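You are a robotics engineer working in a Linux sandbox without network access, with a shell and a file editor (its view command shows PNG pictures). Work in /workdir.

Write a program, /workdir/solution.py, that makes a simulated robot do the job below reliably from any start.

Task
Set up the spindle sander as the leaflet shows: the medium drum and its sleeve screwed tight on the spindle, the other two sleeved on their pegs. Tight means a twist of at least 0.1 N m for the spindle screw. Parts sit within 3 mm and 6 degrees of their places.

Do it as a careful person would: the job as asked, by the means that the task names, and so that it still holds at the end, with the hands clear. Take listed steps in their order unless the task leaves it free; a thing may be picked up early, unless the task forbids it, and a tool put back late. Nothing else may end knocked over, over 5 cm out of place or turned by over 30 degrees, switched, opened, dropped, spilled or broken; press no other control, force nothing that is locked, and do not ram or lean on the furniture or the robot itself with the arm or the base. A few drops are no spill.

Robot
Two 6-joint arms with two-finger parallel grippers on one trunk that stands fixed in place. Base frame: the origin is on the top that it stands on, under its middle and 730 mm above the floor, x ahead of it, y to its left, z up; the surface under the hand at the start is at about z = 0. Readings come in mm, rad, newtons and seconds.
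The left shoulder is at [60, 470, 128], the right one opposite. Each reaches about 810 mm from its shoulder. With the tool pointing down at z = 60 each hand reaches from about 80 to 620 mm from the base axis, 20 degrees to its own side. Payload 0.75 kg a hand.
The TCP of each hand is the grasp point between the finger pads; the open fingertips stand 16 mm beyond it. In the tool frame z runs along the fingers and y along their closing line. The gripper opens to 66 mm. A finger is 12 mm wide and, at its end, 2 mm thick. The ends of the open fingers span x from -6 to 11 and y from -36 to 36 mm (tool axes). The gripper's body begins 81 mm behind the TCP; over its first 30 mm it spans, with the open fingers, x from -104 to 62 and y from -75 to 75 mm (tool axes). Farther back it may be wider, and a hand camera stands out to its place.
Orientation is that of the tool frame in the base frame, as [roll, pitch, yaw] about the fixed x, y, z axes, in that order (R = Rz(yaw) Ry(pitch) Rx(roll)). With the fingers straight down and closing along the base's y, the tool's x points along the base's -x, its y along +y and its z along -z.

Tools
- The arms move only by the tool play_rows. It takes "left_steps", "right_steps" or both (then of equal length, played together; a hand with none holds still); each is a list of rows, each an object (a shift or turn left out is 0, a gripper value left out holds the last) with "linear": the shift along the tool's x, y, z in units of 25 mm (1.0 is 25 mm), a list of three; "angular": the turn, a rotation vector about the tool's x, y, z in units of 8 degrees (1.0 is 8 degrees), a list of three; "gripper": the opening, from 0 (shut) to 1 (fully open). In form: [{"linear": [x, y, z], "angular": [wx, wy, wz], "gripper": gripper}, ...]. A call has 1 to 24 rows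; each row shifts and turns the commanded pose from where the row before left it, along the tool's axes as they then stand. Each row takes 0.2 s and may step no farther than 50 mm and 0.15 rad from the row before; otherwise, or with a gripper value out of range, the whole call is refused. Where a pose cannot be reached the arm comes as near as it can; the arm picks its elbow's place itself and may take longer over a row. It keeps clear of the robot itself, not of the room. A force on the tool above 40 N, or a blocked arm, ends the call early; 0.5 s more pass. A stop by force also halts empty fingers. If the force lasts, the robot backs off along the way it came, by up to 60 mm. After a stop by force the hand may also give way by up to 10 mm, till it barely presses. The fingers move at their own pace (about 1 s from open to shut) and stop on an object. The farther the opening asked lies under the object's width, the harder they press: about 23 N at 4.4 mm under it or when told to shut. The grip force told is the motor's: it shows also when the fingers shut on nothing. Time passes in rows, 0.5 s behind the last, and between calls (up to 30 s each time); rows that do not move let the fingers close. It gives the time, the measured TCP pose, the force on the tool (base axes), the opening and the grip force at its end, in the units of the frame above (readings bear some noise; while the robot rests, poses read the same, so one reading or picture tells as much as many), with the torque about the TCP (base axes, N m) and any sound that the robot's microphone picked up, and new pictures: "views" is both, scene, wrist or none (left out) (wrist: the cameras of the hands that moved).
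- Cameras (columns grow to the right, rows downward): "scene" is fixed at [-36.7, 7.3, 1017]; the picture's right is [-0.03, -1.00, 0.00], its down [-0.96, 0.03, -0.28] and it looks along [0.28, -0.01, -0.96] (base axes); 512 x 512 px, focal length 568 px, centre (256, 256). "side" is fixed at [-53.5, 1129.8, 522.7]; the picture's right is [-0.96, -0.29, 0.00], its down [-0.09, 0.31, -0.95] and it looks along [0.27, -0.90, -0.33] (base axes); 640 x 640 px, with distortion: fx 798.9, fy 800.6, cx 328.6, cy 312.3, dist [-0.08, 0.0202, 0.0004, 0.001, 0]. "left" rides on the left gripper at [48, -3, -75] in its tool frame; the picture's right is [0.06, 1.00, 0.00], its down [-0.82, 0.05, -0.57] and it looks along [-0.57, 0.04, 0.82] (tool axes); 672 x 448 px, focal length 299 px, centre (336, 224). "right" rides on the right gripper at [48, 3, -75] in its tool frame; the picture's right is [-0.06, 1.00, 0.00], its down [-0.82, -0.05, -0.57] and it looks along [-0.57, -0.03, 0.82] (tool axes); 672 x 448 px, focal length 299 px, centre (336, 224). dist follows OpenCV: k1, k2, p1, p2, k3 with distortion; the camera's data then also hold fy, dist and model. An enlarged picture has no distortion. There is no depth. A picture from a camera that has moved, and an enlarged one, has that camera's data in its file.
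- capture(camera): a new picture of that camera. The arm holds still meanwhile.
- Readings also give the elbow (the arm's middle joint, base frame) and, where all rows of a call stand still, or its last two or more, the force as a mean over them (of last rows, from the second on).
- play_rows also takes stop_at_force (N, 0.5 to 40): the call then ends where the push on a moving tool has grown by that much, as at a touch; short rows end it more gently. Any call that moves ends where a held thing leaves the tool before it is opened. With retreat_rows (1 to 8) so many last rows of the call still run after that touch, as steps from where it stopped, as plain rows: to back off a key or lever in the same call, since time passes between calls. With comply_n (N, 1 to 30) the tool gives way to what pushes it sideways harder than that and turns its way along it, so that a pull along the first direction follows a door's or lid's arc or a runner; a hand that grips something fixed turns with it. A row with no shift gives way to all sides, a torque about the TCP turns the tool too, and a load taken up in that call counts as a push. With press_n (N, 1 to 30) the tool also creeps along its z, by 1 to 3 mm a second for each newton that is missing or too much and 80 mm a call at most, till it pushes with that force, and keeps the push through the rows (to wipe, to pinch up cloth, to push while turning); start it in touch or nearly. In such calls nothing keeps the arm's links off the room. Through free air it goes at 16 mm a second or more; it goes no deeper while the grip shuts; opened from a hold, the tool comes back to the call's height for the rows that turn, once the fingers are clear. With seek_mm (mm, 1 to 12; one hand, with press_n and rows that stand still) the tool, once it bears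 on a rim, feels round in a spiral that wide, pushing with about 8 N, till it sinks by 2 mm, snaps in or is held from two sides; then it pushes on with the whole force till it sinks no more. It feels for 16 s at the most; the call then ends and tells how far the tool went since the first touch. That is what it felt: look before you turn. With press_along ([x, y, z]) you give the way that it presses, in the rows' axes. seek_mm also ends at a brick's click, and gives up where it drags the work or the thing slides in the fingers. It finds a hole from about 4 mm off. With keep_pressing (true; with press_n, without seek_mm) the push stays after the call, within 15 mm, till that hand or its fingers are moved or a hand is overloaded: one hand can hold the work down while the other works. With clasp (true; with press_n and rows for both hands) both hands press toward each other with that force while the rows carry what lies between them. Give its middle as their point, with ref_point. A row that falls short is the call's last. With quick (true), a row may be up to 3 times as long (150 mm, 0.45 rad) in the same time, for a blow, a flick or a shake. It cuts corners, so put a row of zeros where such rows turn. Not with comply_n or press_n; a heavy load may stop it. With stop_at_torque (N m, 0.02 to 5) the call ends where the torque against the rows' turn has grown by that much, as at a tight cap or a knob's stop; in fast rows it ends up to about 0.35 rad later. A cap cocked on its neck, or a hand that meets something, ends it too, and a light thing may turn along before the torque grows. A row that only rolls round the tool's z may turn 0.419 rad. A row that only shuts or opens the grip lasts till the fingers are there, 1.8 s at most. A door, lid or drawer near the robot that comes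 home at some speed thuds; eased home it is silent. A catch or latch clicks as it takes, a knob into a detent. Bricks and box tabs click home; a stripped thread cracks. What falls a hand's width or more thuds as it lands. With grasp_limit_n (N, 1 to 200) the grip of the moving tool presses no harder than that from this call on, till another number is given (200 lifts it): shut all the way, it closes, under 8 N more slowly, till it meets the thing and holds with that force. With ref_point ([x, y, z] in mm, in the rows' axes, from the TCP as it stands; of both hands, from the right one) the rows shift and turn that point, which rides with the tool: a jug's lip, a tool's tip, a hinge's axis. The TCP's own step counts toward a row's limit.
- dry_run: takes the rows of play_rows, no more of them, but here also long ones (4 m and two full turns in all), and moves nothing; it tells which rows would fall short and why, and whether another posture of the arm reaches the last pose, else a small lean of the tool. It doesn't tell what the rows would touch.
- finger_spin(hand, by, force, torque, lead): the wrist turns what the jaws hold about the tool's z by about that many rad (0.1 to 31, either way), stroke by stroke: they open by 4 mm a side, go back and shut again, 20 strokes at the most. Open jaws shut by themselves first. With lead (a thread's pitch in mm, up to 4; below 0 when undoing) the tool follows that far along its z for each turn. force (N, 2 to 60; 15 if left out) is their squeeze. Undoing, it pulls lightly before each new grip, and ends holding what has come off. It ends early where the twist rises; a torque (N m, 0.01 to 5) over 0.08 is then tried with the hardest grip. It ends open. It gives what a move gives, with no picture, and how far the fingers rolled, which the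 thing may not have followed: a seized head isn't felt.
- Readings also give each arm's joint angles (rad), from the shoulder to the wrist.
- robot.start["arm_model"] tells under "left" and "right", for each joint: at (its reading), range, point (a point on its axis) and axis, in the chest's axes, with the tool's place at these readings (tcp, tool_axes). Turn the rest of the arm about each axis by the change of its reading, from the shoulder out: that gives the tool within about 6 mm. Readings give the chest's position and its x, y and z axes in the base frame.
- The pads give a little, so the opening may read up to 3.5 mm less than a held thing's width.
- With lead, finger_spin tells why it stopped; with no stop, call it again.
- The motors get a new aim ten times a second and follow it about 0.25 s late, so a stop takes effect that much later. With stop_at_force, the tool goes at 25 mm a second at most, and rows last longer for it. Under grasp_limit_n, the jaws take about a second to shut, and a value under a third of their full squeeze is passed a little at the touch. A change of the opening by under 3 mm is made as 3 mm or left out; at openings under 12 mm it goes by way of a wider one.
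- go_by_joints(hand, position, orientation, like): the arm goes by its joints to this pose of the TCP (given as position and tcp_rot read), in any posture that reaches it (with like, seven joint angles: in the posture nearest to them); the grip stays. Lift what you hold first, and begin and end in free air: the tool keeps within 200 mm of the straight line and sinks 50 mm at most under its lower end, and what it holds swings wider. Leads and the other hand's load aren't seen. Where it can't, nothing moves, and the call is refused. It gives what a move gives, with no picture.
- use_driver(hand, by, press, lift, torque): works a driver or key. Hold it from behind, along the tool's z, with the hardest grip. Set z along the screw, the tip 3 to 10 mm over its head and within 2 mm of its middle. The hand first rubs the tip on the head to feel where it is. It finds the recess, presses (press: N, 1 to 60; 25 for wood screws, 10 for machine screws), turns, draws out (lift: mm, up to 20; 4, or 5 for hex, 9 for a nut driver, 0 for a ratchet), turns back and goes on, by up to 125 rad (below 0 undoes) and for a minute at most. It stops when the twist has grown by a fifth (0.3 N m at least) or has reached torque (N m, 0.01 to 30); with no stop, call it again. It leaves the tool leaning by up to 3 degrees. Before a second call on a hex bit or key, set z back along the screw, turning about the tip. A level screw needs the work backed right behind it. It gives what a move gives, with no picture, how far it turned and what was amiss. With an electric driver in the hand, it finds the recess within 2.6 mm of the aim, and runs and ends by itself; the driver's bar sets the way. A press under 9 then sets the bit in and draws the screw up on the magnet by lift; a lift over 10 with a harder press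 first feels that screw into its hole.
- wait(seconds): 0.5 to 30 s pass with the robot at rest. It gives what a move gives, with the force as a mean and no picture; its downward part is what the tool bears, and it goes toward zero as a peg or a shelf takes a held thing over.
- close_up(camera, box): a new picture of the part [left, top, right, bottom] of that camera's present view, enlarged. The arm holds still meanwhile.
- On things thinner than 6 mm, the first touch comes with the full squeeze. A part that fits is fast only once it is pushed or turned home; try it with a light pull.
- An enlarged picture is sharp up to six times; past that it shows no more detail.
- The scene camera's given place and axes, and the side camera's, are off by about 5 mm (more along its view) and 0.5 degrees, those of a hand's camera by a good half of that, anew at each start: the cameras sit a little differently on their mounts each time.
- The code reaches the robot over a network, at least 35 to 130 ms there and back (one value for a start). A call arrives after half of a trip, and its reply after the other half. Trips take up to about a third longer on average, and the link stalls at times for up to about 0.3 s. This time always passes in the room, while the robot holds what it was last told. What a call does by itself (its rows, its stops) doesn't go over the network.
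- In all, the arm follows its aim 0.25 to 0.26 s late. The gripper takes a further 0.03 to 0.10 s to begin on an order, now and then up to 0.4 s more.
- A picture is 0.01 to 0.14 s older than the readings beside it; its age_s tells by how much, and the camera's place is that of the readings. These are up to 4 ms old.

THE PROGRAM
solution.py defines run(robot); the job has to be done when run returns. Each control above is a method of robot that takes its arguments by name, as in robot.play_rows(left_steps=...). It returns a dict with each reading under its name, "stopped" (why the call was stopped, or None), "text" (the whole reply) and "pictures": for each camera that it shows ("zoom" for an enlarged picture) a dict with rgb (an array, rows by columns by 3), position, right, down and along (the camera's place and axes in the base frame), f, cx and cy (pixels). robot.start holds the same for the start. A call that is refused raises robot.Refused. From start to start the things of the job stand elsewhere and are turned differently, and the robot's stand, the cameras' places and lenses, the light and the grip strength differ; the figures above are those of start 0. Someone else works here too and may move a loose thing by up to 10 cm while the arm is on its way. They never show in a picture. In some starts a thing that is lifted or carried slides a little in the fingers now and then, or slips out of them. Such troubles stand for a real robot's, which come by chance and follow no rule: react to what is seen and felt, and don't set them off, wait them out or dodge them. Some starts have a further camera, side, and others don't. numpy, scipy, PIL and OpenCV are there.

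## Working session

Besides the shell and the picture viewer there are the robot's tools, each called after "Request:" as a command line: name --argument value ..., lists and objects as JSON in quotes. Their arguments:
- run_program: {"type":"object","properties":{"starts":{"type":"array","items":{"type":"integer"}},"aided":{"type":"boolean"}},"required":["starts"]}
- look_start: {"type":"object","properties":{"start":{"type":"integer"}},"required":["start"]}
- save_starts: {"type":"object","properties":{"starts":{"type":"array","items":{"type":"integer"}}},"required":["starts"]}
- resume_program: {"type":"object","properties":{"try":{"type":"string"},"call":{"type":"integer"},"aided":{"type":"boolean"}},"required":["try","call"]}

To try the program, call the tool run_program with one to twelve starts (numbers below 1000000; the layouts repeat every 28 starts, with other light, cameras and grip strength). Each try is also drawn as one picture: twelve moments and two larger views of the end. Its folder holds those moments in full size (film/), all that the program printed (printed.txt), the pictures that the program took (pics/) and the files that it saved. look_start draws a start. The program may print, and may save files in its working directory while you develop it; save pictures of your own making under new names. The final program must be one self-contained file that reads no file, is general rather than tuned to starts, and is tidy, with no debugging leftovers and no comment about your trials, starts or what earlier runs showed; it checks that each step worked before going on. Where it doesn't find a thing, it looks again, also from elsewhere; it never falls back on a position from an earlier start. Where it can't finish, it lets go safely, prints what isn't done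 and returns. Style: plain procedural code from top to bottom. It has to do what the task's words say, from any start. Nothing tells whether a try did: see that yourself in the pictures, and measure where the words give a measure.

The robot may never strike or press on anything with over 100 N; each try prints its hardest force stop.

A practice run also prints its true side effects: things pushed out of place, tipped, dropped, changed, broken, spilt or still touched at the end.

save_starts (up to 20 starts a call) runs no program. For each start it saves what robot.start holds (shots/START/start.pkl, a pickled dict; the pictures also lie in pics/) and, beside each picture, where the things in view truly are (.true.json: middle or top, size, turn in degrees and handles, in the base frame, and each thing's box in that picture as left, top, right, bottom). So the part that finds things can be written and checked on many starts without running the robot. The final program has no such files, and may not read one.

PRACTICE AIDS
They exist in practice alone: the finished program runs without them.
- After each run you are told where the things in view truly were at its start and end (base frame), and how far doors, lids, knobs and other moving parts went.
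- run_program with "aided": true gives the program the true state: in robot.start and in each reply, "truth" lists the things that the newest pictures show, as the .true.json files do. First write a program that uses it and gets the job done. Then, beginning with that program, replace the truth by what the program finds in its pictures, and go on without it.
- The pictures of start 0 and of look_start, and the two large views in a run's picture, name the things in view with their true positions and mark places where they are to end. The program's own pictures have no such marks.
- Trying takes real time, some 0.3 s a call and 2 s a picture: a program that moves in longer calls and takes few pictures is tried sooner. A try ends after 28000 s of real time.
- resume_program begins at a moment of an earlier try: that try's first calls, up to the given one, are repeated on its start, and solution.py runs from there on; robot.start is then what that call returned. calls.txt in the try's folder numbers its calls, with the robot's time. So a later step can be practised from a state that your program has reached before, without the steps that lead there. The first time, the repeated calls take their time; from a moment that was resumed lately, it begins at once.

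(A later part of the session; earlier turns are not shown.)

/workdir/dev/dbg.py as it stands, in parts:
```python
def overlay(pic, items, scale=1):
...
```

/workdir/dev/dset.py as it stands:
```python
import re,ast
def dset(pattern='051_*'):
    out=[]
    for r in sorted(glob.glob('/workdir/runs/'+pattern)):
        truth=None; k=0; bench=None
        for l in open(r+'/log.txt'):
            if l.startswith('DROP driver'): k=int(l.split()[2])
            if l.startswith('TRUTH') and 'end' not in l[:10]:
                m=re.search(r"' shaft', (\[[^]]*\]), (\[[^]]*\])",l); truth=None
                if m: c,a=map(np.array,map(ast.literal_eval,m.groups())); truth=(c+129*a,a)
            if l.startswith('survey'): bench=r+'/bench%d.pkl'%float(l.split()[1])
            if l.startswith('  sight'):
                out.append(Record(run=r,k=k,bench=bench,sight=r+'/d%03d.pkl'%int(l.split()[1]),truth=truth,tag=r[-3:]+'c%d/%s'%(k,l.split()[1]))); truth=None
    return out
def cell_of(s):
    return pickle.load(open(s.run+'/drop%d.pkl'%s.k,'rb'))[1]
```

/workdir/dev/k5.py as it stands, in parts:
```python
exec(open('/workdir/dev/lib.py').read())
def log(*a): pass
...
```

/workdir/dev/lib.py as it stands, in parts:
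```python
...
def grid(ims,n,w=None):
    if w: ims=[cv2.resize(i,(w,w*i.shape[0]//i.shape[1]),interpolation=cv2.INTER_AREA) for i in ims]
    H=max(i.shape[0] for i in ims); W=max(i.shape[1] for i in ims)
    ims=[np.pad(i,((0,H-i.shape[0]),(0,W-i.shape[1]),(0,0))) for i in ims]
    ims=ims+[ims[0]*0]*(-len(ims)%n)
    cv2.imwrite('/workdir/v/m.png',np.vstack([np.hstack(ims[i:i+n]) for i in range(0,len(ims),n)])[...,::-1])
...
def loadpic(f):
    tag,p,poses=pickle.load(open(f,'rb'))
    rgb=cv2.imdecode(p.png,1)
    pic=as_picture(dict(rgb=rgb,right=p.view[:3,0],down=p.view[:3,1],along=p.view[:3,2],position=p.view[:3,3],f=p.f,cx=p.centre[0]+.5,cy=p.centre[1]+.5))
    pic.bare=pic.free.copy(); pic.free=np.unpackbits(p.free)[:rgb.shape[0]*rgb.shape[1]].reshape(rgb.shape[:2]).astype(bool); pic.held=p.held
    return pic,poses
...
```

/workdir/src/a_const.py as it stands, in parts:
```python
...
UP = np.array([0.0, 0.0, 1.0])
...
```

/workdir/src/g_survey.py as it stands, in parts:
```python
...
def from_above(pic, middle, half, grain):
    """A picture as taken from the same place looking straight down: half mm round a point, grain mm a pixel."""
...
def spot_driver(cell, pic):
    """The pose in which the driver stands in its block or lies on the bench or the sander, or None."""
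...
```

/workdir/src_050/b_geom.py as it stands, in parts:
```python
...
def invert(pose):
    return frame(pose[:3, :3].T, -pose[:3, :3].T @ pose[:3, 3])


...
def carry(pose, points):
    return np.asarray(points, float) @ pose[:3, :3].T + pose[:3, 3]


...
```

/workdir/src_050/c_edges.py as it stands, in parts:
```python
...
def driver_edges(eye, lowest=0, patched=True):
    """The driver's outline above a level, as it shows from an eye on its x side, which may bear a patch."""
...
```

```bash
cd /workdir && cat src/i_work.py src/d_arm.py
```

```text
# ---------------------------------------------------------------- picking and fitting

def miss_of(arm, goal, point):
    """The way from a point of the tool to where the goal pose has it."""
    return carry(goal, point) - carry(tool_now(arm), point)


def sink(arm, goal, point, axis=UP, push=5):
    """Lowers the tool along an axis to a pose or till it pushes with that force. Returns how far it stays short."""
    free = arm.force @ axis
    beyond = max(-2.5, (goal - tool_aimed(arm))[:3, 3] @ axis)
    for step in range(10):
        if not go_straight(arm, shifted(goal, -beyond * axis), 6):
            break
        short = -miss_of(arm, goal, point) @ axis
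        log('   sink', round(beyond, 1), round(short, 1), arm.force)  #DBG
        if short < 0.7 or arm.force @ axis - free > push or beyond > 12:
            break
        lag = arm.aim - arm.trim - arm.q
        arm.trim = arm.trim + 0.35 * np.clip(lag, -0.012, 0.012) * [0, 1, 0, 0, 0, 0]
        beyond += np.clip(0.4 * short, 1, 3)
    return -miss_of(arm, goal, point) @ axis


def rise(arm, height, axis=UP, step=12):
    """Lifts the tool along an axis, as far as the arm reaches. Returns whether the move ran to its end."""
    tool = tool_aimed(arm)
    return go_straight(arm, shifted(tool, min(height, max(headroom(arm.hand, tool, axis), 10)) * axis), step)


def holding(arm, name):
    if name == 'screw':
        return SHANK_RADIUS < arm.width < PARTS[name].h + 3
    return -5 < arm.width - 2 * THINGS[name].r < 2


def still_held(arm):
    """Whether the hand still holds what it took. If that has slipped out, the hand counts as empty."""
    if arm.held and not holding(arm, arm.held):
        print(f'The {arm.held} slipped out of the fingers.')
        arm.held = None
    return arm.held is not None


def shift_of(name, old, new):
    """How far a part's ends have moved between two poses."""
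    ends = [[0, 0, 0], [0, 0, max(PARTS[name].h, PARTS[name].r)]]
    a, b = carry(old, ends), carry(new, ends)
    return min(np.linalg.norm(a - other, axis=1).max() for other in ([b, b[::-1]] if PARTS[name].h > 30 else [b]))


def look_over(cell, arm, name):
    """Updates the map from a hand's camera. Returns how far things round the named part stood off it, or None."""
    part, seen = PARTS[name], spot_parts(cell, snap(arm), loose_names(cell), 0.45)
    expected = seen.pop(name, cell.parts[name])
    pose = find_part(arm, name, expected, 12, 0.7)
    if pose is None:
        pic = snap(arm, middle_of(name, expected), np.hypot(part.r, part.h / 2) + 45)
        on_sander = foot_level(name, expected) > BOARD_TOP + 11
        pose = spot_parts(cell, pic, [name], 0.25, name if on_sander else None).get(name)
        log('  over', show('over', pic, [(invert(pic.view) @ (expected if pose is None else pose), lambda e: part_edges(name, e), True)]), np.sort([c[0] for c in DBG.choices])[::-1][:3])  #DBG
    if pose is not None:
        seen[name] = pose
    log('  shifts', {n: round(shift_of(n, cell.parts[n], p)) for n, p in seen.items() if n in cell.parts})  #DBG
    shifts = [shift_of(other, cell.parts[other], pose) if other in cell.parts else np.inf
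              for other, pose in seen.items() if np.linalg.norm(pose[:3, 3] - expected[:3, 3]) < 130]
    cell.parts.update(seen)
    return max(shifts) if name in seen else None


def viewpoint(cell, place):
    """The arm and the tool's pose from which a camera looks down on a place most easily. The pose may be None."""
    solids, shape, choices = solids_of(cell), hand_shape(FULL_OPENING), []
    for arm in cell.arms:
        for heading in heading_from(arm.hand, place) + np.arange(-90, 91, 30) * DEG:
            for slant in np.array([12, 25, 38, 50]) * DEG:
                tool = camera_over(arm, place, heading, slant, 250)
                choices.append((pose_cost(solids, arm.hand, tool, (-25, 0), shape) + 2 * slant, arm, tool))
    cost, arm, tool = min(choices, key=lambda choice: choice[0])
    return arm, tool if cost < np.inf else None


def bring_hand(cell, arm, tool):
    """Parks the other arm and takes this one's open hand to a pose. Returns whether it got there."""
    for other in cell.arms:
        if other is not arm:
            park(cell, other)
    return travel(cell, arm, tool, FULL_OPENING)


def approach(cell, name, away_from):
    """Brings a hand over a part. Returns the plan for it, or None if the part is not where the map has it."""
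    for attempt in range(5):
        plan = plan_move(cell, name, away_from)
        if plan.cost < np.inf:
            log('plan', name, round(plan.cost, 1), plan.arm.hand, round(plan.lean / DEG), DBG.t, '' if plan.rest is None else plan.rest[:3, 2:].T.ravel())  #DBG
            arm, view = plan.arm, look_pose(solids_of(cell, but=name), plan.arm.hand, plan.tool)
        else:
            log('no plan', name)  #DBG
            arm, view = viewpoint(cell, middle_of(name, cell.parts[name]))
            if view is None or attempt:
                break
        if not bring_hand(cell, arm, view):
            shun(cell, arm, plan.tool if plan.cost < np.inf else view)
            continue
        shift = look_over(cell, arm, name)
        if shift is None:
            return None
        if shift < 7 and plan.cost < np.inf:
            break
    return plan


def reach_for(arm, name, pose, tool):
    """Guides the open fingers round a part. Returns its pose as last seen, or None if they did not get there."""
    part, way = PARTS[name], way_out(tool)
    top = carry(pose, [[0, 0, 0], [0, 0, part.h]])[:, 2].max() + part.r * np.hypot(*pose[:2, 2])
    hover = top + 9 - tip_level(tool)
    grasp, leeway = invert(pose) @ tool, [1.0, 2.0] if name == 'screw' else [2.0, min(2.0, 31.2 - part.r)]
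    set_opening(arm, opening_for(name))
    for height, reach in ((hover + 25, 9), (hover, 4)):
        if not come_down(arm, shifted(tool, min(height, headroom(arm.hand, tool, way)) * way), 0.9):
            return None
        pose = find_part(arm, name, pose, reach)
        if pose is None:
            return None
        tool = off_the_ground(name, pose, pose @ grasp)
    for attempt in range(6):
        miss = miss_of(arm, tool, part.pad)
        log('  pick miss', np.array([miss @ np.cross(way, tool[:3, 1]), miss @ tool[:3, 1], miss @ way + hover]))  #DBG
        if abs(miss @ tool[:3, 1]) < leeway[1] and abs(miss @ np.cross(way, tool[:3, 1])) < leeway[0]:
            break
        if not come_down(arm, shifted(tool, hover * way)):
            return None
    short = sink(arm, tool, part.pad, way)
    log('  at grasp', miss_of(arm, tool, part.pad), arm.force, DBG.t)  #DBG
    return pose if short < 3 else None


def pick(cell, arm, name, pose, tool):
    """Takes a part with the planned grasp. Returns whether the hand holds it, lifted."""
    pose = reach_for(arm, name, pose, tool)
    if pose is not None:
        set_opening(arm, 0, grasp_limit_n=PARTS[name].squeeze)
        log('  width', round(arm.width - 2 * PARTS[name].r, 1), DBG.reply[arm.hand + '_gripper_force'])  #DBG
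        if holding(arm, name):
            arm.held, arm.grasp = name, invert(tool_now(arm)) @ pose
            if abs(arm.grasp[1, 2]) < 0.2:
                arm.grasp = frame(about_y(np.arctan2(arm.grasp[0, 2], arm.grasp[2, 2])), arm.grasp[:3, 3] * [1, 0, 1])
            del cell.parts[name]
            rise(arm, 100, pose[:3, 2] if pose[2, 2] > 0.99 else UP)
            if still_held(arm):
                return True
        set_opening(arm, opening_for(name))
    shun(cell, arm, tool)
    rise(arm, 80, way_out(tool))
    return False


def put_down(cell, arm, rest=None):
    """Sets the held part down in that pose or, failing that, wherever is easiest, and lets it go."""
    name = arm.held
    if name in PARTS and holding(arm, name) and abs(arm.grasp[1, 2]) < 0.3:
        measure_grasp(arm)
    for attempt in range(4):
        solids = solids_of(cell)
        if not still_held(arm):
            break
        if rest is None or rest_cost(solids, arm.hand, name, arm.grasp, rest) == np.inf:
            rest = easiest_rest(cell, solids, arm.hand, name, arm.grasp)
        tool = off_the_ground(name, rest, rest @ invert(arm.grasp))
        log('put down', name, rest[:3, 3], rest[:3, 2], rest_cost(solids, arm.hand, name, arm.grasp, rest))  #DBG
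        if travel(cell, arm, shifted(tool, 50 * UP)) and come_down(arm, shifted(tool, 12 * UP), 0.9):
            sink(arm, shifted(tool, -3 * UP), THINGS[name].pad, push=4)
            rest = shifted(rest, (tool_now(arm) @ arm.grasp - rest)[:3, 3] * [1, 1, 0])
            if name in PARTS:
                cell.parts[name] = rest
            else:
                cell.driver = rest
            break
        shun(cell, arm, tool)
        rise(arm, 40)
        rest = None
    arm.held = None
    set_opening(arm, opening_for(name))
    rise(arm, 100)


def tool_for(arm, seat):
    """The tool's pose that puts the held part on a seat while turning it as little as can be."""
    axes = tool_aimed(arm)[:3, :3] @ arm.grasp[:3, :3]
    return frame(swing(axes[:, 2], seat[:3, 2]) @ axes, seat[:3, 3]) @ invert(arm.grasp)


def sight(cell, arm, sander, reach, entered=False):
    """The sander's pose from a new picture; None if that is unclear or the held part has turned or gone."""
    pic, axis = snap(arm), arm.grasp[:3, 2]
    if not holding(arm, arm.held):
        return None
    if entered and arm.held.endswith('sleeve'):
        known = top_unmoved(arm, pic)
    else:
        known = grasp_unchanged(arm, pic) or measure_grasp(arm)
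    if not known or angle_between(axis, arm.grasp[:3, 2]) > 8 * DEG:
        return None
    pic.held = arm.held, invert(arm.mount) @ arm.grasp
    return find_sander(cell, pic, sander, reach)


def held_on(arm, sander, name):
    """The held part's pose over its seat, with heights counted as on the sander."""
    return invert(seat_pose(sander, name, 0)) @ tool_now(arm) @ arm.grasp


def enter(cell, arm, name):
    """Guides the held part's lower end over its post. Returns the sander's pose as last seen, or None on failure."""
    part, sander = PARTS[name], cell.sander
    for attempt, (height, gain, reach) in enumerate([(20, 1.0, 24), (9, 0.8, 6)] + [(4.5, 0.6, 0)] * 14, -2):
        if not come_down(arm, tool_for(arm, seat_pose(sander, name, part.entry + height)), gain):
            return None
        sander = sight(cell, arm, sander, reach)
        if sander is None:
            return None
        miss = np.hypot(*held_on(arm, sander, name)[:2, 3])
        if attempt >= 0: over = held_on(arm, sander, name); log(' hover', over[:3, 3] - part.entry * UP, over[:2, 2] / DEG, arm.force)  #DBG
        if attempt > 1 and miss > 8:
            return None
        if attempt >= 0 and miss < 0.7 + 0.05 * attempt:
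            level = max(release_level(name, arm.grasp), part.entry - 6)
            sink(arm, tool_for(arm, seat_pose(sander, name, level)), arm.grasp[:3, 3], sander[:3, 2])
            sander = sight(cell, arm, sander, 0, entered=True)
            if sander is not None: over = held_on(arm, sander, name); log(' entered', over[:3, 3] - part.entry * UP, over[:2, 2] / DEG, arm.force)  #DBG
            if sander is None or held_on(arm, sander, name)[2, 3] < min(level + 3.2, part.entry - 0.5):
                return sander
    return None


def fit_on(cell, arm, name, seat):
    """Carries the held part to a pose on its seat and lets it go there. Returns whether it got that far."""
    part, axis = PARTS[name], cell.sander[:3, 2]
    above = shifted(seat, (part.entry + 35 - release_level(name, arm.grasp)) * axis) @ invert(arm.grasp)
    sander = enter(cell, arm, name) if travel(cell, arm, above) else None
    if sander is None:
        return False
    level = release_level(name, arm.grasp)
    goal, free = tool_for(arm, seat_pose(sander, name, level)), arm.force @ axis
    if held_on(arm, sander, name)[2, 3] > level + 10:
        if not go_straight(arm, shifted(goal, 6 * axis), 5, stop_at_force=18) or arm.force @ axis > free + 6.5:
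            log('JAM', free, arm.force)  #DBG
            return False
    short = sink(arm, goal, arm.grasp[:3, 3], axis)
    over = held_on(arm, sander, name); log(' down', round(short, 1), over[:3, 3] - part.seat[2] * UP, over[:2, 2] / DEG, arm.force)  #DBG
    if short > 8:
        return False
    set_opening(arm, 2 * part.r + 6)
    arm.held = None
    tip = carry(invert(sander) @ tool_now(arm), FINGER_TIP)
    rise(arm, max(part.entry, part.seat[2] + part.h) + 25 - tip[2], axis)
    return True


# ---------------------------------------------------------------- moving an arm

def new_arm(robot, hand):
    """An arm's state. q and aim are joint angles as read and as commanded; offsets make q the true ones."""
    arm = Record(robot=robot, hand=hand, camera=as_picture(robot.start['pictures'][hand]), mount=nominal_mount(hand),
                 offsets=np.zeros(6), trim=np.zeros(6), held=None, grasp=None, adrift=False)
    take_readings(arm, robot.start)
    arm.aim = arm.q.copy()
    return arm


def take_readings(arm, reply):
    DBG.t, DBG.reply = reply['t'], reply  #DBG
    arm.q = np.delete(reply[arm.hand + '_joint angles'], 2)
    arm.width = reply[arm.hand + '_grip_width']
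    arm.force = np.array(reply[arm.hand + '_wrist_force'])
    arm.torque = np.array(reply[arm.hand + '_torque'])
    arm.stopped = reply.get('stopped')
    arm.heard = reply.get('text', '').partition('heard:')[2]


def tool_now(arm):
    return tool_of(arm.hand, arm.q + arm.offsets)


def tool_aimed(arm):
    """Where the tool would be if it had followed its last order."""
    return tool_of(arm.hand, arm.aim - arm.trim + arm.offsets)


def rows_between(a, b):
    """Rows that take the commanded pose from a to b within the limits of a row."""
    step = invert(a) @ b
    spin = turn_vector(step[:3, :3])
    count = int(max(np.linalg.norm(step[:3, 3]) / 49, np.linalg.norm(spin) / 0.148)) + 1
    return [{'linear': (turn(spin * i / count).T @ step[:3, 3] / count / 25).tolist(),
             'angular': (spin / count / DEG / 8).tolist()} for i in range(count)]


def follow(arm, path, opening=None, **options):
    """Moves through a list of true joint vectors. Returns whether the move ran to its end."""
    rows = []
    for q in path:
        aim = q - arm.offsets + arm.trim
        rows += rows_between(tool_of(arm.hand, arm.aim), tool_of(arm.hand, aim))
        arm.aim = aim
    if opening is not None:
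        rows[0]['gripper'] = float(np.clip(opening / FULL_OPENING, 0, 1))
    for first in range(0, len(rows), 24):
        take_readings(arm, arm.robot.play_rows(**{arm.hand + '_steps': rows[first:first + 24]}, **options))
        if arm.stopped:
            log('STOP', DBG.t, arm.hand, arm.stopped)  #DBG
            arm.aim, arm.adrift = arm.q.copy(), True
            return False
    return True


def eased(length, step):
    """Fractions of a way in steps of at most the given size, slower at both ends."""
    ramp = np.linspace(0, 1, int(1.35 * length / step) + 2)[1:]
    return ramp - 0.35 * np.sin(2 * np.pi * ramp) / (2 * np.pi)


def straight_path(hand, start, goal, step):
    spin, shift = turn_vector(start[:3, :3].T @ goal[:3, :3]), goal[:3, 3] - start[:3, 3]
    return [joints_of(hand, frame(start[:3, :3] @ turn(f * spin), start[:3, 3] + f * shift))
            for f in eased(max(np.linalg.norm(shift), 200 * np.linalg.norm(spin)), step)]


def joint_path(corners, step):
    """Eased steps through the corners of a way in joint space."""
    corners = np.array(corners)
    marks = np.r_[0, np.cumsum(np.linalg.norm(np.diff(corners, axis=0) * JOINT_SWEEP, axis=1) + 1e-6)]
    return np.transpose([np.interp(eased(marks[-1], step) * marks[-1], marks, joint) for joint in corners.T])


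def go_straight(arm, goal, step=20, **options):
    return follow(arm, straight_path(arm.hand, tool_aimed(arm), goal, step), **options)


def come_down(arm, goal, gain=0.7):
    """Reaches a pose in free air and learns how far the joints lag there. Returns whether it got there.

    Each joint arrives from beyond the play of its friction, and in the direction that it needs to go on
    downward. That makes the lag repeatable.
    """
    q, above = joints_of(arm.hand, goal), shifted(goal, 20 * UP)
    back = joints_of(arm.hand, above) - q
    back = np.where(np.abs(back) > 0.008, np.sign(back), np.sign(RUN_UP)) * np.clip(np.abs(back), np.abs(RUN_UP), 0.12)
    start = tool_aimed(arm)
    if np.linalg.norm(start[:3, 3] - goal[:3, 3]) > 36:
        path = straight_path(arm.hand, start, above, 18)
    else:
        path = [(arm.aim - arm.trim + arm.offsets + q + back) / 2]
    path += [q + share * back for share in (1, 1, 0.85, 0.55, 0.25, 0.07, 0)]
    if joint_room(q) < -0.06 or not follow(arm, path):
        log('REFUSE', joint_room(q))  #DBG
        return False
    if np.abs(arm.aim - arm.q).max() > 0.12:
        log('ADRIFT down', (arm.aim - arm.q) / DEG)  #DBG
        arm.aim, arm.adrift = arm.q.copy(), True
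        return False
    arm.trim = np.clip(arm.trim + gain * (arm.aim - arm.trim - arm.q), -0.06, 0.06)
    return True


def set_opening(arm, opening, **options):
    rows = [{'gripper': float(np.clip(opening / FULL_OPENING, 0, 1))}, {}]
    take_readings(arm, arm.robot.play_rows(**{arm.hand + '_steps': rows}, **options))


def settle(arm, aim):
    """Orders the arm by its joints to a pose close by in free air, so that its commanded pose is known again."""
    tool = tool_of(arm.hand, aim)
    angles = Rotation.from_matrix(tool[:3, :3]).as_euler('xyz')
    try:
        take_readings(arm, arm.robot.go_by_joints(hand=arm.hand, position=tool[:3, 3].tolist(),
                                                  orientation=angles.tolist(), like=np.insert(aim, 2, 0).tolist()))
    except arm.robot.Refused:
        log('SETTLE REFUSED')  #DBG
        aim = arm.q
    arm.aim, arm.adrift = aim.copy(), False
```

```bash
cd /workdir && grep -n "^def \|^    \"\"\"" src/c_edges.py src/f_look.py | cut -c1-200; grep -n "def handle_outline" -A28 src/c_edges.py; grep -n "def driver_edges" -A32 src/c_edges.py; grep -n "def viewpoint" -A25 src/f_look.py; grep -n "def bring_hand" -A16 src/f_look.py;  grep -n "def snap" -A22 src/f_look.py; cat dev/dbg.py
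```

```text
src/c_edges.py:5:def line_edges(a, b, count):
src/c_edges.py:11:def circle_edges(centre, radius, count):
src/c_edges.py:17:def flank_edges(centre, radius, low, high, eye, count):
src/c_edges.py:18:    """The two straight sides of an upright cylinder as they show from the eye."""
src/c_edges.py:27:def behind_cylinder(points, eye, radius, low, high):
src/c_edges.py:28:    """Which points an upright cylinder about the z axis hides from the eye."""
src/c_edges.py:38:def rim_edges(profile, eye, count):
src/c_edges.py:39:    """Where the circles of a turned profile, given as (radius, z) corners, are outline from the eye."""
src/c_edges.py:52:def screw_edges(eye, shank=True):
src/c_edges.py:69:def part_edges(name, eye):
src/c_edges.py:70:    """A part's outline and the mouth of its bore as they show from the eye, in the part's frame."""
src/c_edges.py:93:def behind_handle(points, eye):
src/c_edges.py:94:    """Which points the driver's handle hides from an eye that faces its patch."""
src/c_edges.py:100:def driver_edges(eye, lowest=0, patched=True):
src/c_edges.py:101:    """The driver's outline above a level, as it shows from an eye on its x side, which may bear a patch."""
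src/c_edges.py:124:def handle_outline(lowest, patched):
src/c_edges.py:125:    """The driver's outline about the place where it is gripped."""
src/c_edges.py:130:def table_levels(slant):
src/c_edges.py:131:    """The levels at which a side of the table shows an edge when seen at that slant from outside."""
src/c_edges.py:135:def past_table(edges, eye):
src/c_edges.py:136:    """Those of the sander's edges that its table does not hide from the eye."""
src/c_edges.py:141:def sander_edges(eye, fitted=(), held=''):
src/c_edges.py:142:    """The sander's sharp edges that show from the eye with the fitted parts on it, and a held sleeve's drum."""
src/c_edges.py:170:def rectangle_edges(centre, half, spacing):
src/c_edges.py:176:def board_edges(eye):
src/c_edges.py:177:    """The borders of the board and of the tool block's top, which are the same from any eye above."""
src/c_edges.py:182:def leaflet_edges(eye):
src/c_edges.py:183:    """The lower part of the leaflet's border, about the middle of its foot."""
src/c_edges.py:188:def finger_corners(opening, side):
src/c_edges.py:189:    """The line that bounds a finger in its hand's camera: outer edge, tip and inner edge, in tool axes."""
src/c_edges.py:194:def finger_edges(opening):
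src/c_edges.py:201:def project(pic, points):
src/c_edges.py:202:    """Pixels of points given in the camera's frame."""
src/c_edges.py:206:def project_edges(pic, pose, edges):
src/c_edges.py:207:    """Pixels and unit tangents of a thing's edges, for its pose in the camera's frame."""
src/c_edges.py:212:def in_sight(pic, points, held=True):
src/c_edges.py:213:    """Which points, in the camera's frame, lie in the picture and behind neither fingers nor held part."""
src/c_edges.py:227:def visible_edges(pic, pose, outline, held=True):
src/c_edges.py:232:def sample(image, pixels):
src/c_edges.py:236:def search_across(pic, pixels, tangents, reach):
src/c_edges.py:237:    """For each pixel the normal, the way along it to the clearest colour step, and that step's size."""
src/c_edges.py:251:def fit_outline(pic, pose, outline, doubt, reaches=(6, 4, 3, 2), held=True):
src/c_edges.py:252:    """Refines a pose in the camera's frame. doubt gives the leeway of its six numbers, in its own axes.
src/c_edges.py:255:    """
src/c_edges.py:282:def edge_maps(pic):
src/c_edges.py:283:    """For eight directions, how clearly the picture shows an edge that runs that way."""
src/c_edges.py:295:def ways_of(tangents):
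src/c_edges.py:296:    """Which of the eight directions each tangent runs in."""
src/c_edges.py:300:def edge_support(pic, pixels, tangents, shifts):
src/c_edges.py:301:    """The mean edge clarity under the pixels for each of the shifts."""
src/c_edges.py:308:def slide_outline(pic, poses, outline, reach, held=True):
src/c_edges.py:309:    """Slides each candidate pose over the picture by up to reach pixels; returns the best match."""
src/c_edges.py:326:def variants(pose, centre, scales=(1,), turns=((0, 0, 0),)):
src/c_edges.py:327:    """A pose moved along the line of sight to its centre and turned about that centre, in its own axes."""
src/c_edges.py:333:def as_picture(raw):
src/c_edges.py:334:    """A picture ready for matching, with its camera's pose as told."""
src/c_edges.py:345:def mask_fingers(pic, mount, opening):
src/c_edges.py:356:def nominal_mount(hand):
src/f_look.py:5:def snap(arm, around=None, radius=0):
src/f_look.py:6:    """A picture from the hand's camera with the fingers masked, enlarged to a ball if one is given."""
src/f_look.py:21:def find_sander(cell, pic, expected, reach):
src/f_look.py:22:    """The sander's pose as a picture shows it, searched within reach pixels of the expected one, or None.
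src/f_look.py:25:    """
src/f_look.py:46:def fit_mount(arm, pic):
src/f_look.py:47:    """How far the camera sits off its nominal mount, in six numbers, from the fingers' outline, or None."""
src/f_look.py:59:def camera_over(arm, place, heading, slant, height):
src/f_look.py:60:    """The tool's pose at which its camera looks at a place from that height, slanting toward the heading."""
src/f_look.py:66:def calibration_poses(cell, arm, count):
src/f_look.py:67:    """Tool poses that show the sander from well apart."""
src/f_look.py:83:def solve_calibration(cell, views, mounts, start):
src/f_look.py:84:    """The joint offsets, camera mounts and sander pose that best explain the views taken so far."""
src/f_look.py:105:def calibrate(cell):
src/f_look.py:106:    """Looks at the sander with each hand. Returns whether both saw it often enough."""
src/f_look.py:132:def fit_part(pic, name, guess, doubt, reach, width=None, lowest=-1):
src/f_look.py:133:    """A part's pose in the camera's frame and the share of its outline that fits, searched within reach mm.
src/f_look.py:137:    """
src/f_look.py:165:def match_part(pic, name, expected, reach):
src/f_look.py:166:    """A loose part's pose near the expected one and the share of its outline that fits there."""
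src/f_look.py:185:def find_part(arm, name, expected, reach, least=0.55):
src/f_look.py:186:    """A loose part's pose from a close look at where it is expected, or None."""
src/f_look.py:193:def shows_colour(pic, name, top):
src/f_look.py:194:    """Whether a fair share of a part's top face, given by its pose in the camera's frame, has the part's colour."""
src/f_look.py:203:def top_outline(name):
src/f_look.py:204:    """A part's upper outline about the middle of its top, less what its post hides."""
src/f_look.py:218:def match_on_post(pic, name, seat):
src/f_look.py:219:    """The pose on its post at which a part best fits a picture, or None. Its seat is favoured."""
src/f_look.py:236:def find_on_post(cell, arm, name):
src/f_look.py:237:    """A part's pose on its spindle or peg as the hand's camera shows it from above, and its height over its seat."""
src/f_look.py:246:def measure_grasp(arm):
src/f_look.py:247:    """Measures from a close look how the held part sits in the fingers. Returns whether it was seen there."""
src/f_look.py:266:def grasp_unchanged(arm, pic):
src/f_look.py:267:    """Whether a picture shows the held part where it was measured."""
src/f_look.py:276:def top_unmoved(arm, pic):
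src/f_look.py:277:    """Whether a picture shows the held sleeve's top where it was measured. Its drum hides its lower end."""
124:def handle_outline(lowest, patched):
125-    """The driver's outline about the place where it is gripped."""
126-    middle = DRIVER.grip * UP
127-    return lambda eye: driver_edges(eye + middle, lowest, patched) - np.r_[middle, 0, 0, 0]
128-
129-
130-def table_levels(slant):
131-    """The levels at which a side of the table shows an edge when seen at that slant from outside."""
132-    return [0, TABLE_UNDER] if slant > 0.25 else [0]
133-
134-
135-def past_table(edges, eye):
136-    """Those of the sander's edges that its table does not hide from the eye."""
137-    through = edges[:, :2] + (eye[:2] - edges[:, :2]) * (HOLE_FLOOR / 2 - edges[:, 2:3]) / (eye[2] - edges[:, 2:3])
138-    return edges[(edges[:, 2] > HOLE_FLOOR / 2) | (np.abs(through) > np.add(TABLE_HALF, 4)).any(1)]
139-
140-
141-def sander_edges(eye, fitted=(), held=''):
142-    """The sander's sharp edges that show from the eye with the fitted parts on it, and a held sleeve's drum."""
143-    a, b = TABLE_HALF
144-    edges = []
145-    for s in (-1, 1):
146-        edges += [line_edges([s * a, -b, z], [s * a, b, z], 24) for z in table_levels((s * eye[0] - a) / eye[2])]
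147-        edges += [line_edges([-a, s * b, z], [a, s * b, z], 24) for z in table_levels((s * eye[1] - b) / eye[2])]
148-    hole = circle_edges([0, 0, 0], HOLE_RADIUS, 44)
149-    edges.append(hole[((eye[:2] - hole[:, :2]) * hole[:, :2]).sum(1) > -HOLE_RADIUS * 35])
150-    if 'medium drum' not in fitted:
151-        edges.append(circle_edges([0, 0, SPINDLE_TOP - 0.5], 3.15, 14))
152-    low = [circle_edges([*LARGE_PEG, PAD_TOP], LARGE_PAD, 36), circle_edges([*SMALL_PEG, PAD_TOP], SMALL_PAD, 26)]
100:def driver_edges(eye, lowest=0, patched=True):
101-    """The driver's outline above a level, as it shows from an eye on its x side, which may bear a patch."""
102-    flat, low, high = DRIVER.r - HANDLE_ROUND, HANDLE_LOW + HANDLE_ROUND, DRIVER.h - HANDLE_ROUND
103-    sides = np.vstack([flank_edges((x, y), HANDLE_ROUND, low, high, eye, 20)
104-                       for x in (-flat, flat) for y in (-flat, flat)])
105-    bearing = (sides[:, 1] - eye[1]) / (eye[0] - sides[:, 0])
106-    edges = [sides[(bearing > bearing.max() - 1e-9) | (bearing < bearing.min() + 1e-9)]]
107-    for z, outward in ((low, -1), (high, 1)):
108-        corner = np.array([flat if outward * (eye[2] - z) < HANDLE_ROUND else -flat, 0, z])
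109-        ray = unit((eye - corner) * [1, 0, 1])
110-        end = corner + outward * HANDLE_ROUND * np.array([-ray[2], 0, ray[0]])
111-        edges.append(line_edges(end - [0, flat, 0], end + [0, flat, 0], 14))
112-    if patched:
113-        patch = [(DRIVER.r + 0.3, side * PATCH_HALF, z)
114-                 for side, z in ((-1, PATCH_LOW), (1, PATCH_LOW), (1, PATCH_TOP), (-1, PATCH_TOP))]
115-        edges += [line_edges(a, b, 14) for a, b in zip(patch, np.roll(patch, 1, 0))]
116-    rims = np.vstack([circle_edges([0, 0, NOSE_LOW], NOSE_RADIUS, 40), circle_edges([0, 0, POINT_TOP], BIT_RADIUS, 20)])
117-    shaft = np.vstack([flank_edges((0, 0), SHAFT_RADIUS, BIT_TOP, NOSE_LOW, eye, 24),
118-                       flank_edges((0, 0), BIT_RADIUS, POINT_TOP + 2, BIT_TOP, eye, 6)])
119-    shaft = shaft[~behind_cylinder(shaft[:, :3], eye, NOSE_RADIUS + 0.5, NOSE_LOW, low)]
120-    below = np.vstack([rims[rims[:, 0] > 0], shaft])
121-    return np.vstack([*edges, below[(below[:, 2] > lowest) & ~behind_handle(below[:, :3], eye)]])
122-
123-
124-def handle_outline(lowest, patched):
125-    """The driver's outline about the place where it is gripped."""
126-    middle = DRIVER.grip * UP
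127-    return lambda eye: driver_edges(eye + middle, lowest, patched) - np.r_[middle, 0, 0, 0]
128-
129-
130-def table_levels(slant):
131-    """The levels at which a side of the table shows an edge when seen at that slant from outside."""
132-    return [0, TABLE_UNDER] if slant > 0.25 else [0]
5:def snap(arm, around=None, radius=0):
6-    """A picture from the hand's camera with the fingers masked, enlarged to a ball if one is given."""
7-    view = tool_now(arm) @ arm.mount
8-    size = np.array(arm.camera.free.shape[::-1])
9-    half = middle = size / 2
10-    if radius:
11-        around = carry(invert(view), around)
12-        half = half * np.clip(radius * arm.camera.f / around[2] / half[1], 1 / 5.5, 1)
13-        middle = np.clip(project(arm.camera, around), half, size - half)
14-    corners = np.r_[middle - half, middle + half].round().astype(int).tolist()
15-    pic = as_picture(arm.robot.close_up(camera=arm.hand, box=corners)['pictures']['zoom'])
16-    pic.view, pic.bare = view, pic.free.copy()
17-    mask_fingers(pic, arm.mount, arm.width)
18-    return pic
19-
20-
21-def find_sander(cell, pic, expected, reach):
22-    """The sander's pose as a picture shows it, searched within reach pixels of the expected one, or None.
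23-
24-    If the outline fits poorly there, it is searched more widely and turned as well.
25-    """
26-    def outline(eye):
27-        return sander_edges(eye, cell.fitted, pic.held[0] if pic.held else '')


def overlay(pic, items, scale=1):
    im = cv2.resize(np.clip(255 * (pic.rgb / 255.) ** 0.75, 0, 255).astype(np.uint8), None, fx=scale, fy=scale, interpolation=cv2.INTER_CUBIC)
    for k, (pose, outline, held) in enumerate(items):
        e = visible_edges(pic, pose, outline, held)
        for u in project(pic, carry(pose, e[:, :3])):
            cv2.circle(im, (int(((u[0] + .5) * scale - .5) * 16), int(((u[1] + .5) * scale - .5) * 16)), 14, [(0, 255, 255), (255, 0, 255), (0, 255, 0)][k % 3], -1, cv2.LINE_AA, 4)
    return im


DBG = Record(n=0, verbose=False, keep=True, more={})
import builtins


def log(*a):
    with open('log.txt', 'a') as f: builtins.print(*a, file=f)

np.set_printoptions(precision=2, suppress=True, linewidth=170)


def savepic(pic, f):
    import pickle
    pickle.dump(('bench', Record(f=pic.f, centre=pic.centre, view=pic.view, held=None, png=cv2.imencode('.png', pic.rgb)[1], free=np.packbits(pic.free)), []), open(f, 'wb'))


def show(tag, pic, items):
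    DBG.n += 1
    cv2.imwrite('d%03d_%s.jpg' % (DBG.n, tag.replace(' ', '_')), overlay(pic, items)[..., ::-1], [cv2.IMWRITE_JPEG_QUALITY, 90])
    if items and DBG.keep:
        import pickle
        pickle.dump((tag, Record(f=pic.f, centre=pic.centre, view=pic.view, held=pic.held, png=cv2.imencode('.png', pic.rgb)[1], free=np.packbits(pic.free)), [i[0] for i in items]), open('d%03d.pkl' % DBG.n, 'wb'))
    return DBG.n
```

```bash
cd /workdir && cat > /tmp/s4.py <<'EOF'
exec(open('/workdir/dev/lib.py').read()); exec(open('/workdir/dev/dset.py').read())
log=lambda *a:None
D=dset(); print([s.tag+('*' if s.truth is not None else '') for s in D]); ims=[]; seen=set()
for s in D:
    key=s.tag.split('/')[0]
    if key in ('196c4','203c1','180c1','188c3','199c4','201c3','201c4','199c2') and key not in seen:
        seen.add(key)
        pic,_=loadpic(s.bench); cell=cell_of(s); d=spot_driver(cell,pic)
        m=carry(d,150*UP) if d is not None else np.array([350,-100,30.])
        near=from_above(pic,m,200,1.0); near.rgb=np.clip(near.image*(0.6+0.4*near.free[...,None]),0,255).astype(np.uint8)
        im=overlay(near,[(invert(near.view)@d,lambda e:driver_edges(e,0,False),False)] if d is not None else [])
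        cv2.putText(im,key,(5,20),0,0.7,(255,255,0),2); ims.append(im)
grid(ims,4)
EOF
python3 /tmp/s4.py; for r in 180 188 196 199 201 203; do echo == $r; grep -E "^(DROP|RESULT|TRUTH|=====|plan driver)" runs/051_start$r/log.txt | tail -14 | cut -c1-170; done
```

```text
['180c1/15', '180c1/20', '184c1/15*', '184c2/21', '184c3/32', '184c4/42', '188c1/15', '188c2/21', '188c3/34', '188c3/39', '192c1/15*', '192c1/24', '192c2/41', '192c3/56*', '192c3/63', '192c4/69', '192c4/77', '192c4/86', '196c1/15*', '196c2/30*', '196c3/36', '196c4/42', '196c4/51', '196c4/56', '199c1/15*', '199c1/20', '199c2/26', '199c2/34', '199c2/39', '199c3/45', '199c3/50', '199c3/55', '199c4/61', '199c4/72', '199c4/81', '199c4/87', '201c1/15*', '201c1/24', '201c2/41*', '201c3/47*', '201c3/52', '201c3/61', '201c3/70', '201c3/79', '201c3/88', '201c3/95', '201c4/101', '201c4/106', '201c4/111', '201c4/116', '201c4/121', '201c4/126', '201c4/131', '203c1/15', '203c1/18', '203c1/21', '203c1/26']
== 180
===== driver 0 [ 477.78 -366.83  196.  ] [0. 0. 1.] 101.0
DROP driver 1 0.65 132.8
TRUTH
===== driver 0 [458.01  61.09  32.21] [-0.04  0.98 -0.17] 145.2
plan driver inf left False [  0.22   0.   138.76] [-0.74  0.    0.67] 1.0 173.2
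===== driver 1 [457.64  59.74  34.03] [-0.15  0.98  0.16] 237.4
plan driver inf left False [  0.22   0.   138.76] [-0.74  0.    0.67] 1.0 264.0
RESULT 1 False 264.0
TRUTH end ('driver', [447.0, 31.0, 33.0], None, None) ('red: o', [453.0, -19.0, 38.0], [0.0, 0.0, 1.0], 5.0) (' shaft', [459.0, -72.0, 33.0], [-0.11, 0.99, 0.0], -87.0)
== 188
RESULT 1 True 176.0
DROP driver 2 0.38 197.8
TRUTH ('driver', [407.0, -213.0, 33.0], None, None) ('red: o', [458.0, -214.0, 38.0], [0.0, 0.0, 1.0], 5.0)
===== driver 0 [ 378.7  -212.46   31.71] [-1.    0.03 -0.02] 206.8
plan driver 4.9 right True [  3.64   0.   160.81] [-0.97  0.   -0.24] 1.0 230.7
RESULT 2 True 258.0
DROP driver 3 0.7 286.0
TRUTH
===== driver 0 [ 551.86 -208.4    20.85] [-0.04 -1.    0.03] 298.0
plan driver inf left False [  0.22   0.   138.76] [-0.74  0.    0.67] 1.0 323.1
===== driver 1 [ 551.95 -205.77   20.75] [-0.02 -1.   -0.03] 372.7
plan driver inf left False [  0.22   0.   138.76] [-0.74  0.    0.67] 1.0 399.4
RESULT 3 False 399.4
TRUTH end ('driver', [539.0, -172.0, 27.0], None, None) ('red: o', [538.0, -121.0, 31.0], [0.45, 0.03, 0.89], 5.0) (' shaft', [532.0, -68.0, 27.0], [0.07, -1.0, 0.0], -0.
== 196
TRUTH ('driver', [416.0, -228.0, 33.0], None, None)
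===== driver 0 [ 401.22 -247.02   32.95] [-0.65 -0.76 -0.06] 306.2
plan driver 4.9 right True [  3.64   0.   160.81] [-0.97  0.   -0.24] 1.0 328.6
RESULT 3 True 354.7
DROP driver 4 0.56 373.6
TRUTH
===== driver 0 [405.3   -6.6   32.67] [0.12 0.98 0.18] 384.1
plan driver 28.2 right False [ 18.64   0.   165.19] [-0.97  0.    0.24] -1.0 407.5
===== driver 1 [406.91  -6.73  32.42] [0.12 0.98 0.17] 451.8
plan driver inf left False [  0.22   0.   138.76] [-0.74  0.    0.67] 1.0 477.4
===== driver 2 [404.64  -9.6   34.21] [ 0.25  0.96 -0.12] 542.5
plan driver inf left False [  0.22   0.   138.76] [-0.74  0.    0.67] 1.0 567.4
RESULT 4 False 567.4
TRUTH end ('driver', [400.0, -32.0, 33.0], None, None) ('red: o', [390.0, -82.0, 38.0], [0.0, 0.0, 1.0], 5.0) (' shaft', [380.0, -134.0, 33.0], [0.19, 0.98, 0.0], 0.2)
== 199
plan driver 5.5 right True [  4.06   0.   161.76] [-0.88  0.   -0.47] 1.0 737.7
RESULT 3 True 771.1
DROP driver 4 0.39 791.7
TRUTH
===== driver 0 [538.81 -18.59  21.62] [ 0.1  -0.98  0.16] 802.3
plan driver 33.6 right False [ 19.06   0.   161.76] [-0.88  0.   -0.47] 1.0 827.0
===== driver 1 [486.52   7.25  34.15] [ 0.18 -0.98 -0.01] 869.3
plan driver 6.5 right True [  3.64   0.   170.81] [-0.97  0.   -0.24] 1.0 894.7
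===== driver 2 [522.27  19.83  21.95] [ 0.11 -0.98  0.17] 942.3
plan driver inf left False [  0.22   0.   138.76] [-0.74  0.    0.67] 1.0 969.7
===== driver 3 [522.34  19.93  21.81] [ 0.11 -0.98  0.17] 1047.8
plan driver inf left False [  0.22   0.   138.76] [-0.74  0.    0.67] 1.0 1074.0
RESULT 4 False 1074.0
TRUTH end (' shaft', [503.0, 144.0, 42.0], [0.16, -0.98, -0.09], -186.3) ('red: o', [507.0, 90.0, 39.0], [-0.89, -0.19, 0.41], 5.0) ('driver', [519.0, 42.0, 32.0], None, 
== 201
===== driver 1 [318.98 257.24  32.92] [ 0.99 -0.01  0.16] 971.7
plan driver 13.6 left False [  3.64   0.   165.19] [-0.97  0.    0.24] -1.0 997.4
===== driver 2 [326.05 260.3   34.46] [1.   0.05 0.03] 1043.3
plan driver 13.9 left False [  3.64   0.   160.81] [-0.97  0.   -0.24] 1.0 1065.5
===== driver 3 [325.83 261.26  34.47] [1.   0.05 0.03] 1116.3
plan driver 13.9 left False [  3.64   0.   165.19] [-0.97  0.    0.24] -1.0 1139.3
===== driver 4 [325.18 260.4   33.97] [1.   0.06 0.03] 1180.8
plan driver 14.0 left False [  3.64   0.   160.81] [-0.97  0.   -0.24] 1.0 1206.3
===== driver 5 [326.28 256.13  32.73] [ 0.99 -0.    0.13] 1258.1
plan driver 13.9 left False [  3.64   0.   165.19] [-0.97  0.    0.24] -1.0 1284.1
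===== driver 6 [326.01 261.01  34.65] [1.   0.06 0.02] 1326.9
plan driver 13.6 left False [  3.64   0.   165.19] [-0.97  0.    0.24] -1.0 1353.8
RESULT 4 False 1390.0
TRUTH end ('driver', [300.0, 251.0, 38.0], None, None) ('red: o', [250.0, 257.0, 31.0], [0.02, 1.0, 0.0], 5.0) (' shaft', [197.0, 253.0, 24.0], [0.99, -0.02, 0.13], 0.7)
== 203
===== driver 0 [ 428.18 -281.74  196.  ] [0. 0. 1.] 94.5
DROP driver 1 0.55 126.1
TRUTH
===== driver 0 [401.27  97.81  33.5 ] [ 0.2   0.97 -0.15] 139.8
plan driver inf left False [  0.22   0.   138.76] [-0.74  0.    0.67] 1.0 169.9
===== driver 1 [401.09  97.69  34.28] [0.1  0.98 0.18] 198.4
plan driver inf left False [  0.22   0.   138.76] [-0.74  0.    0.67] 1.0 226.5
===== driver 2 [401.66  97.92  32.59] [ 0.17  0.98 -0.07] 253.9
plan driver inf left False [  0.22   0.   138.76] [-0.74  0.    0.67] 1.0 283.0
===== driver 3 [401.67  97.99  32.59] [ 0.17  0.98 -0.05] 351.3
plan driver inf left False [  0.22   0.   138.76] [-0.74  0.    0.67] 1.0 379.9
RESULT 1 False 379.9
TRUTH end ('driver', [402.0, 62.0, 33.0], None, None) ('red: o', [390.0, 13.0, 33.0], [-0.99, 0.15, 0.0], 5.0) (' shaft', [387.0, -41.0, 33.0], [0.15, 0.99, 0.0], -168.7)
```

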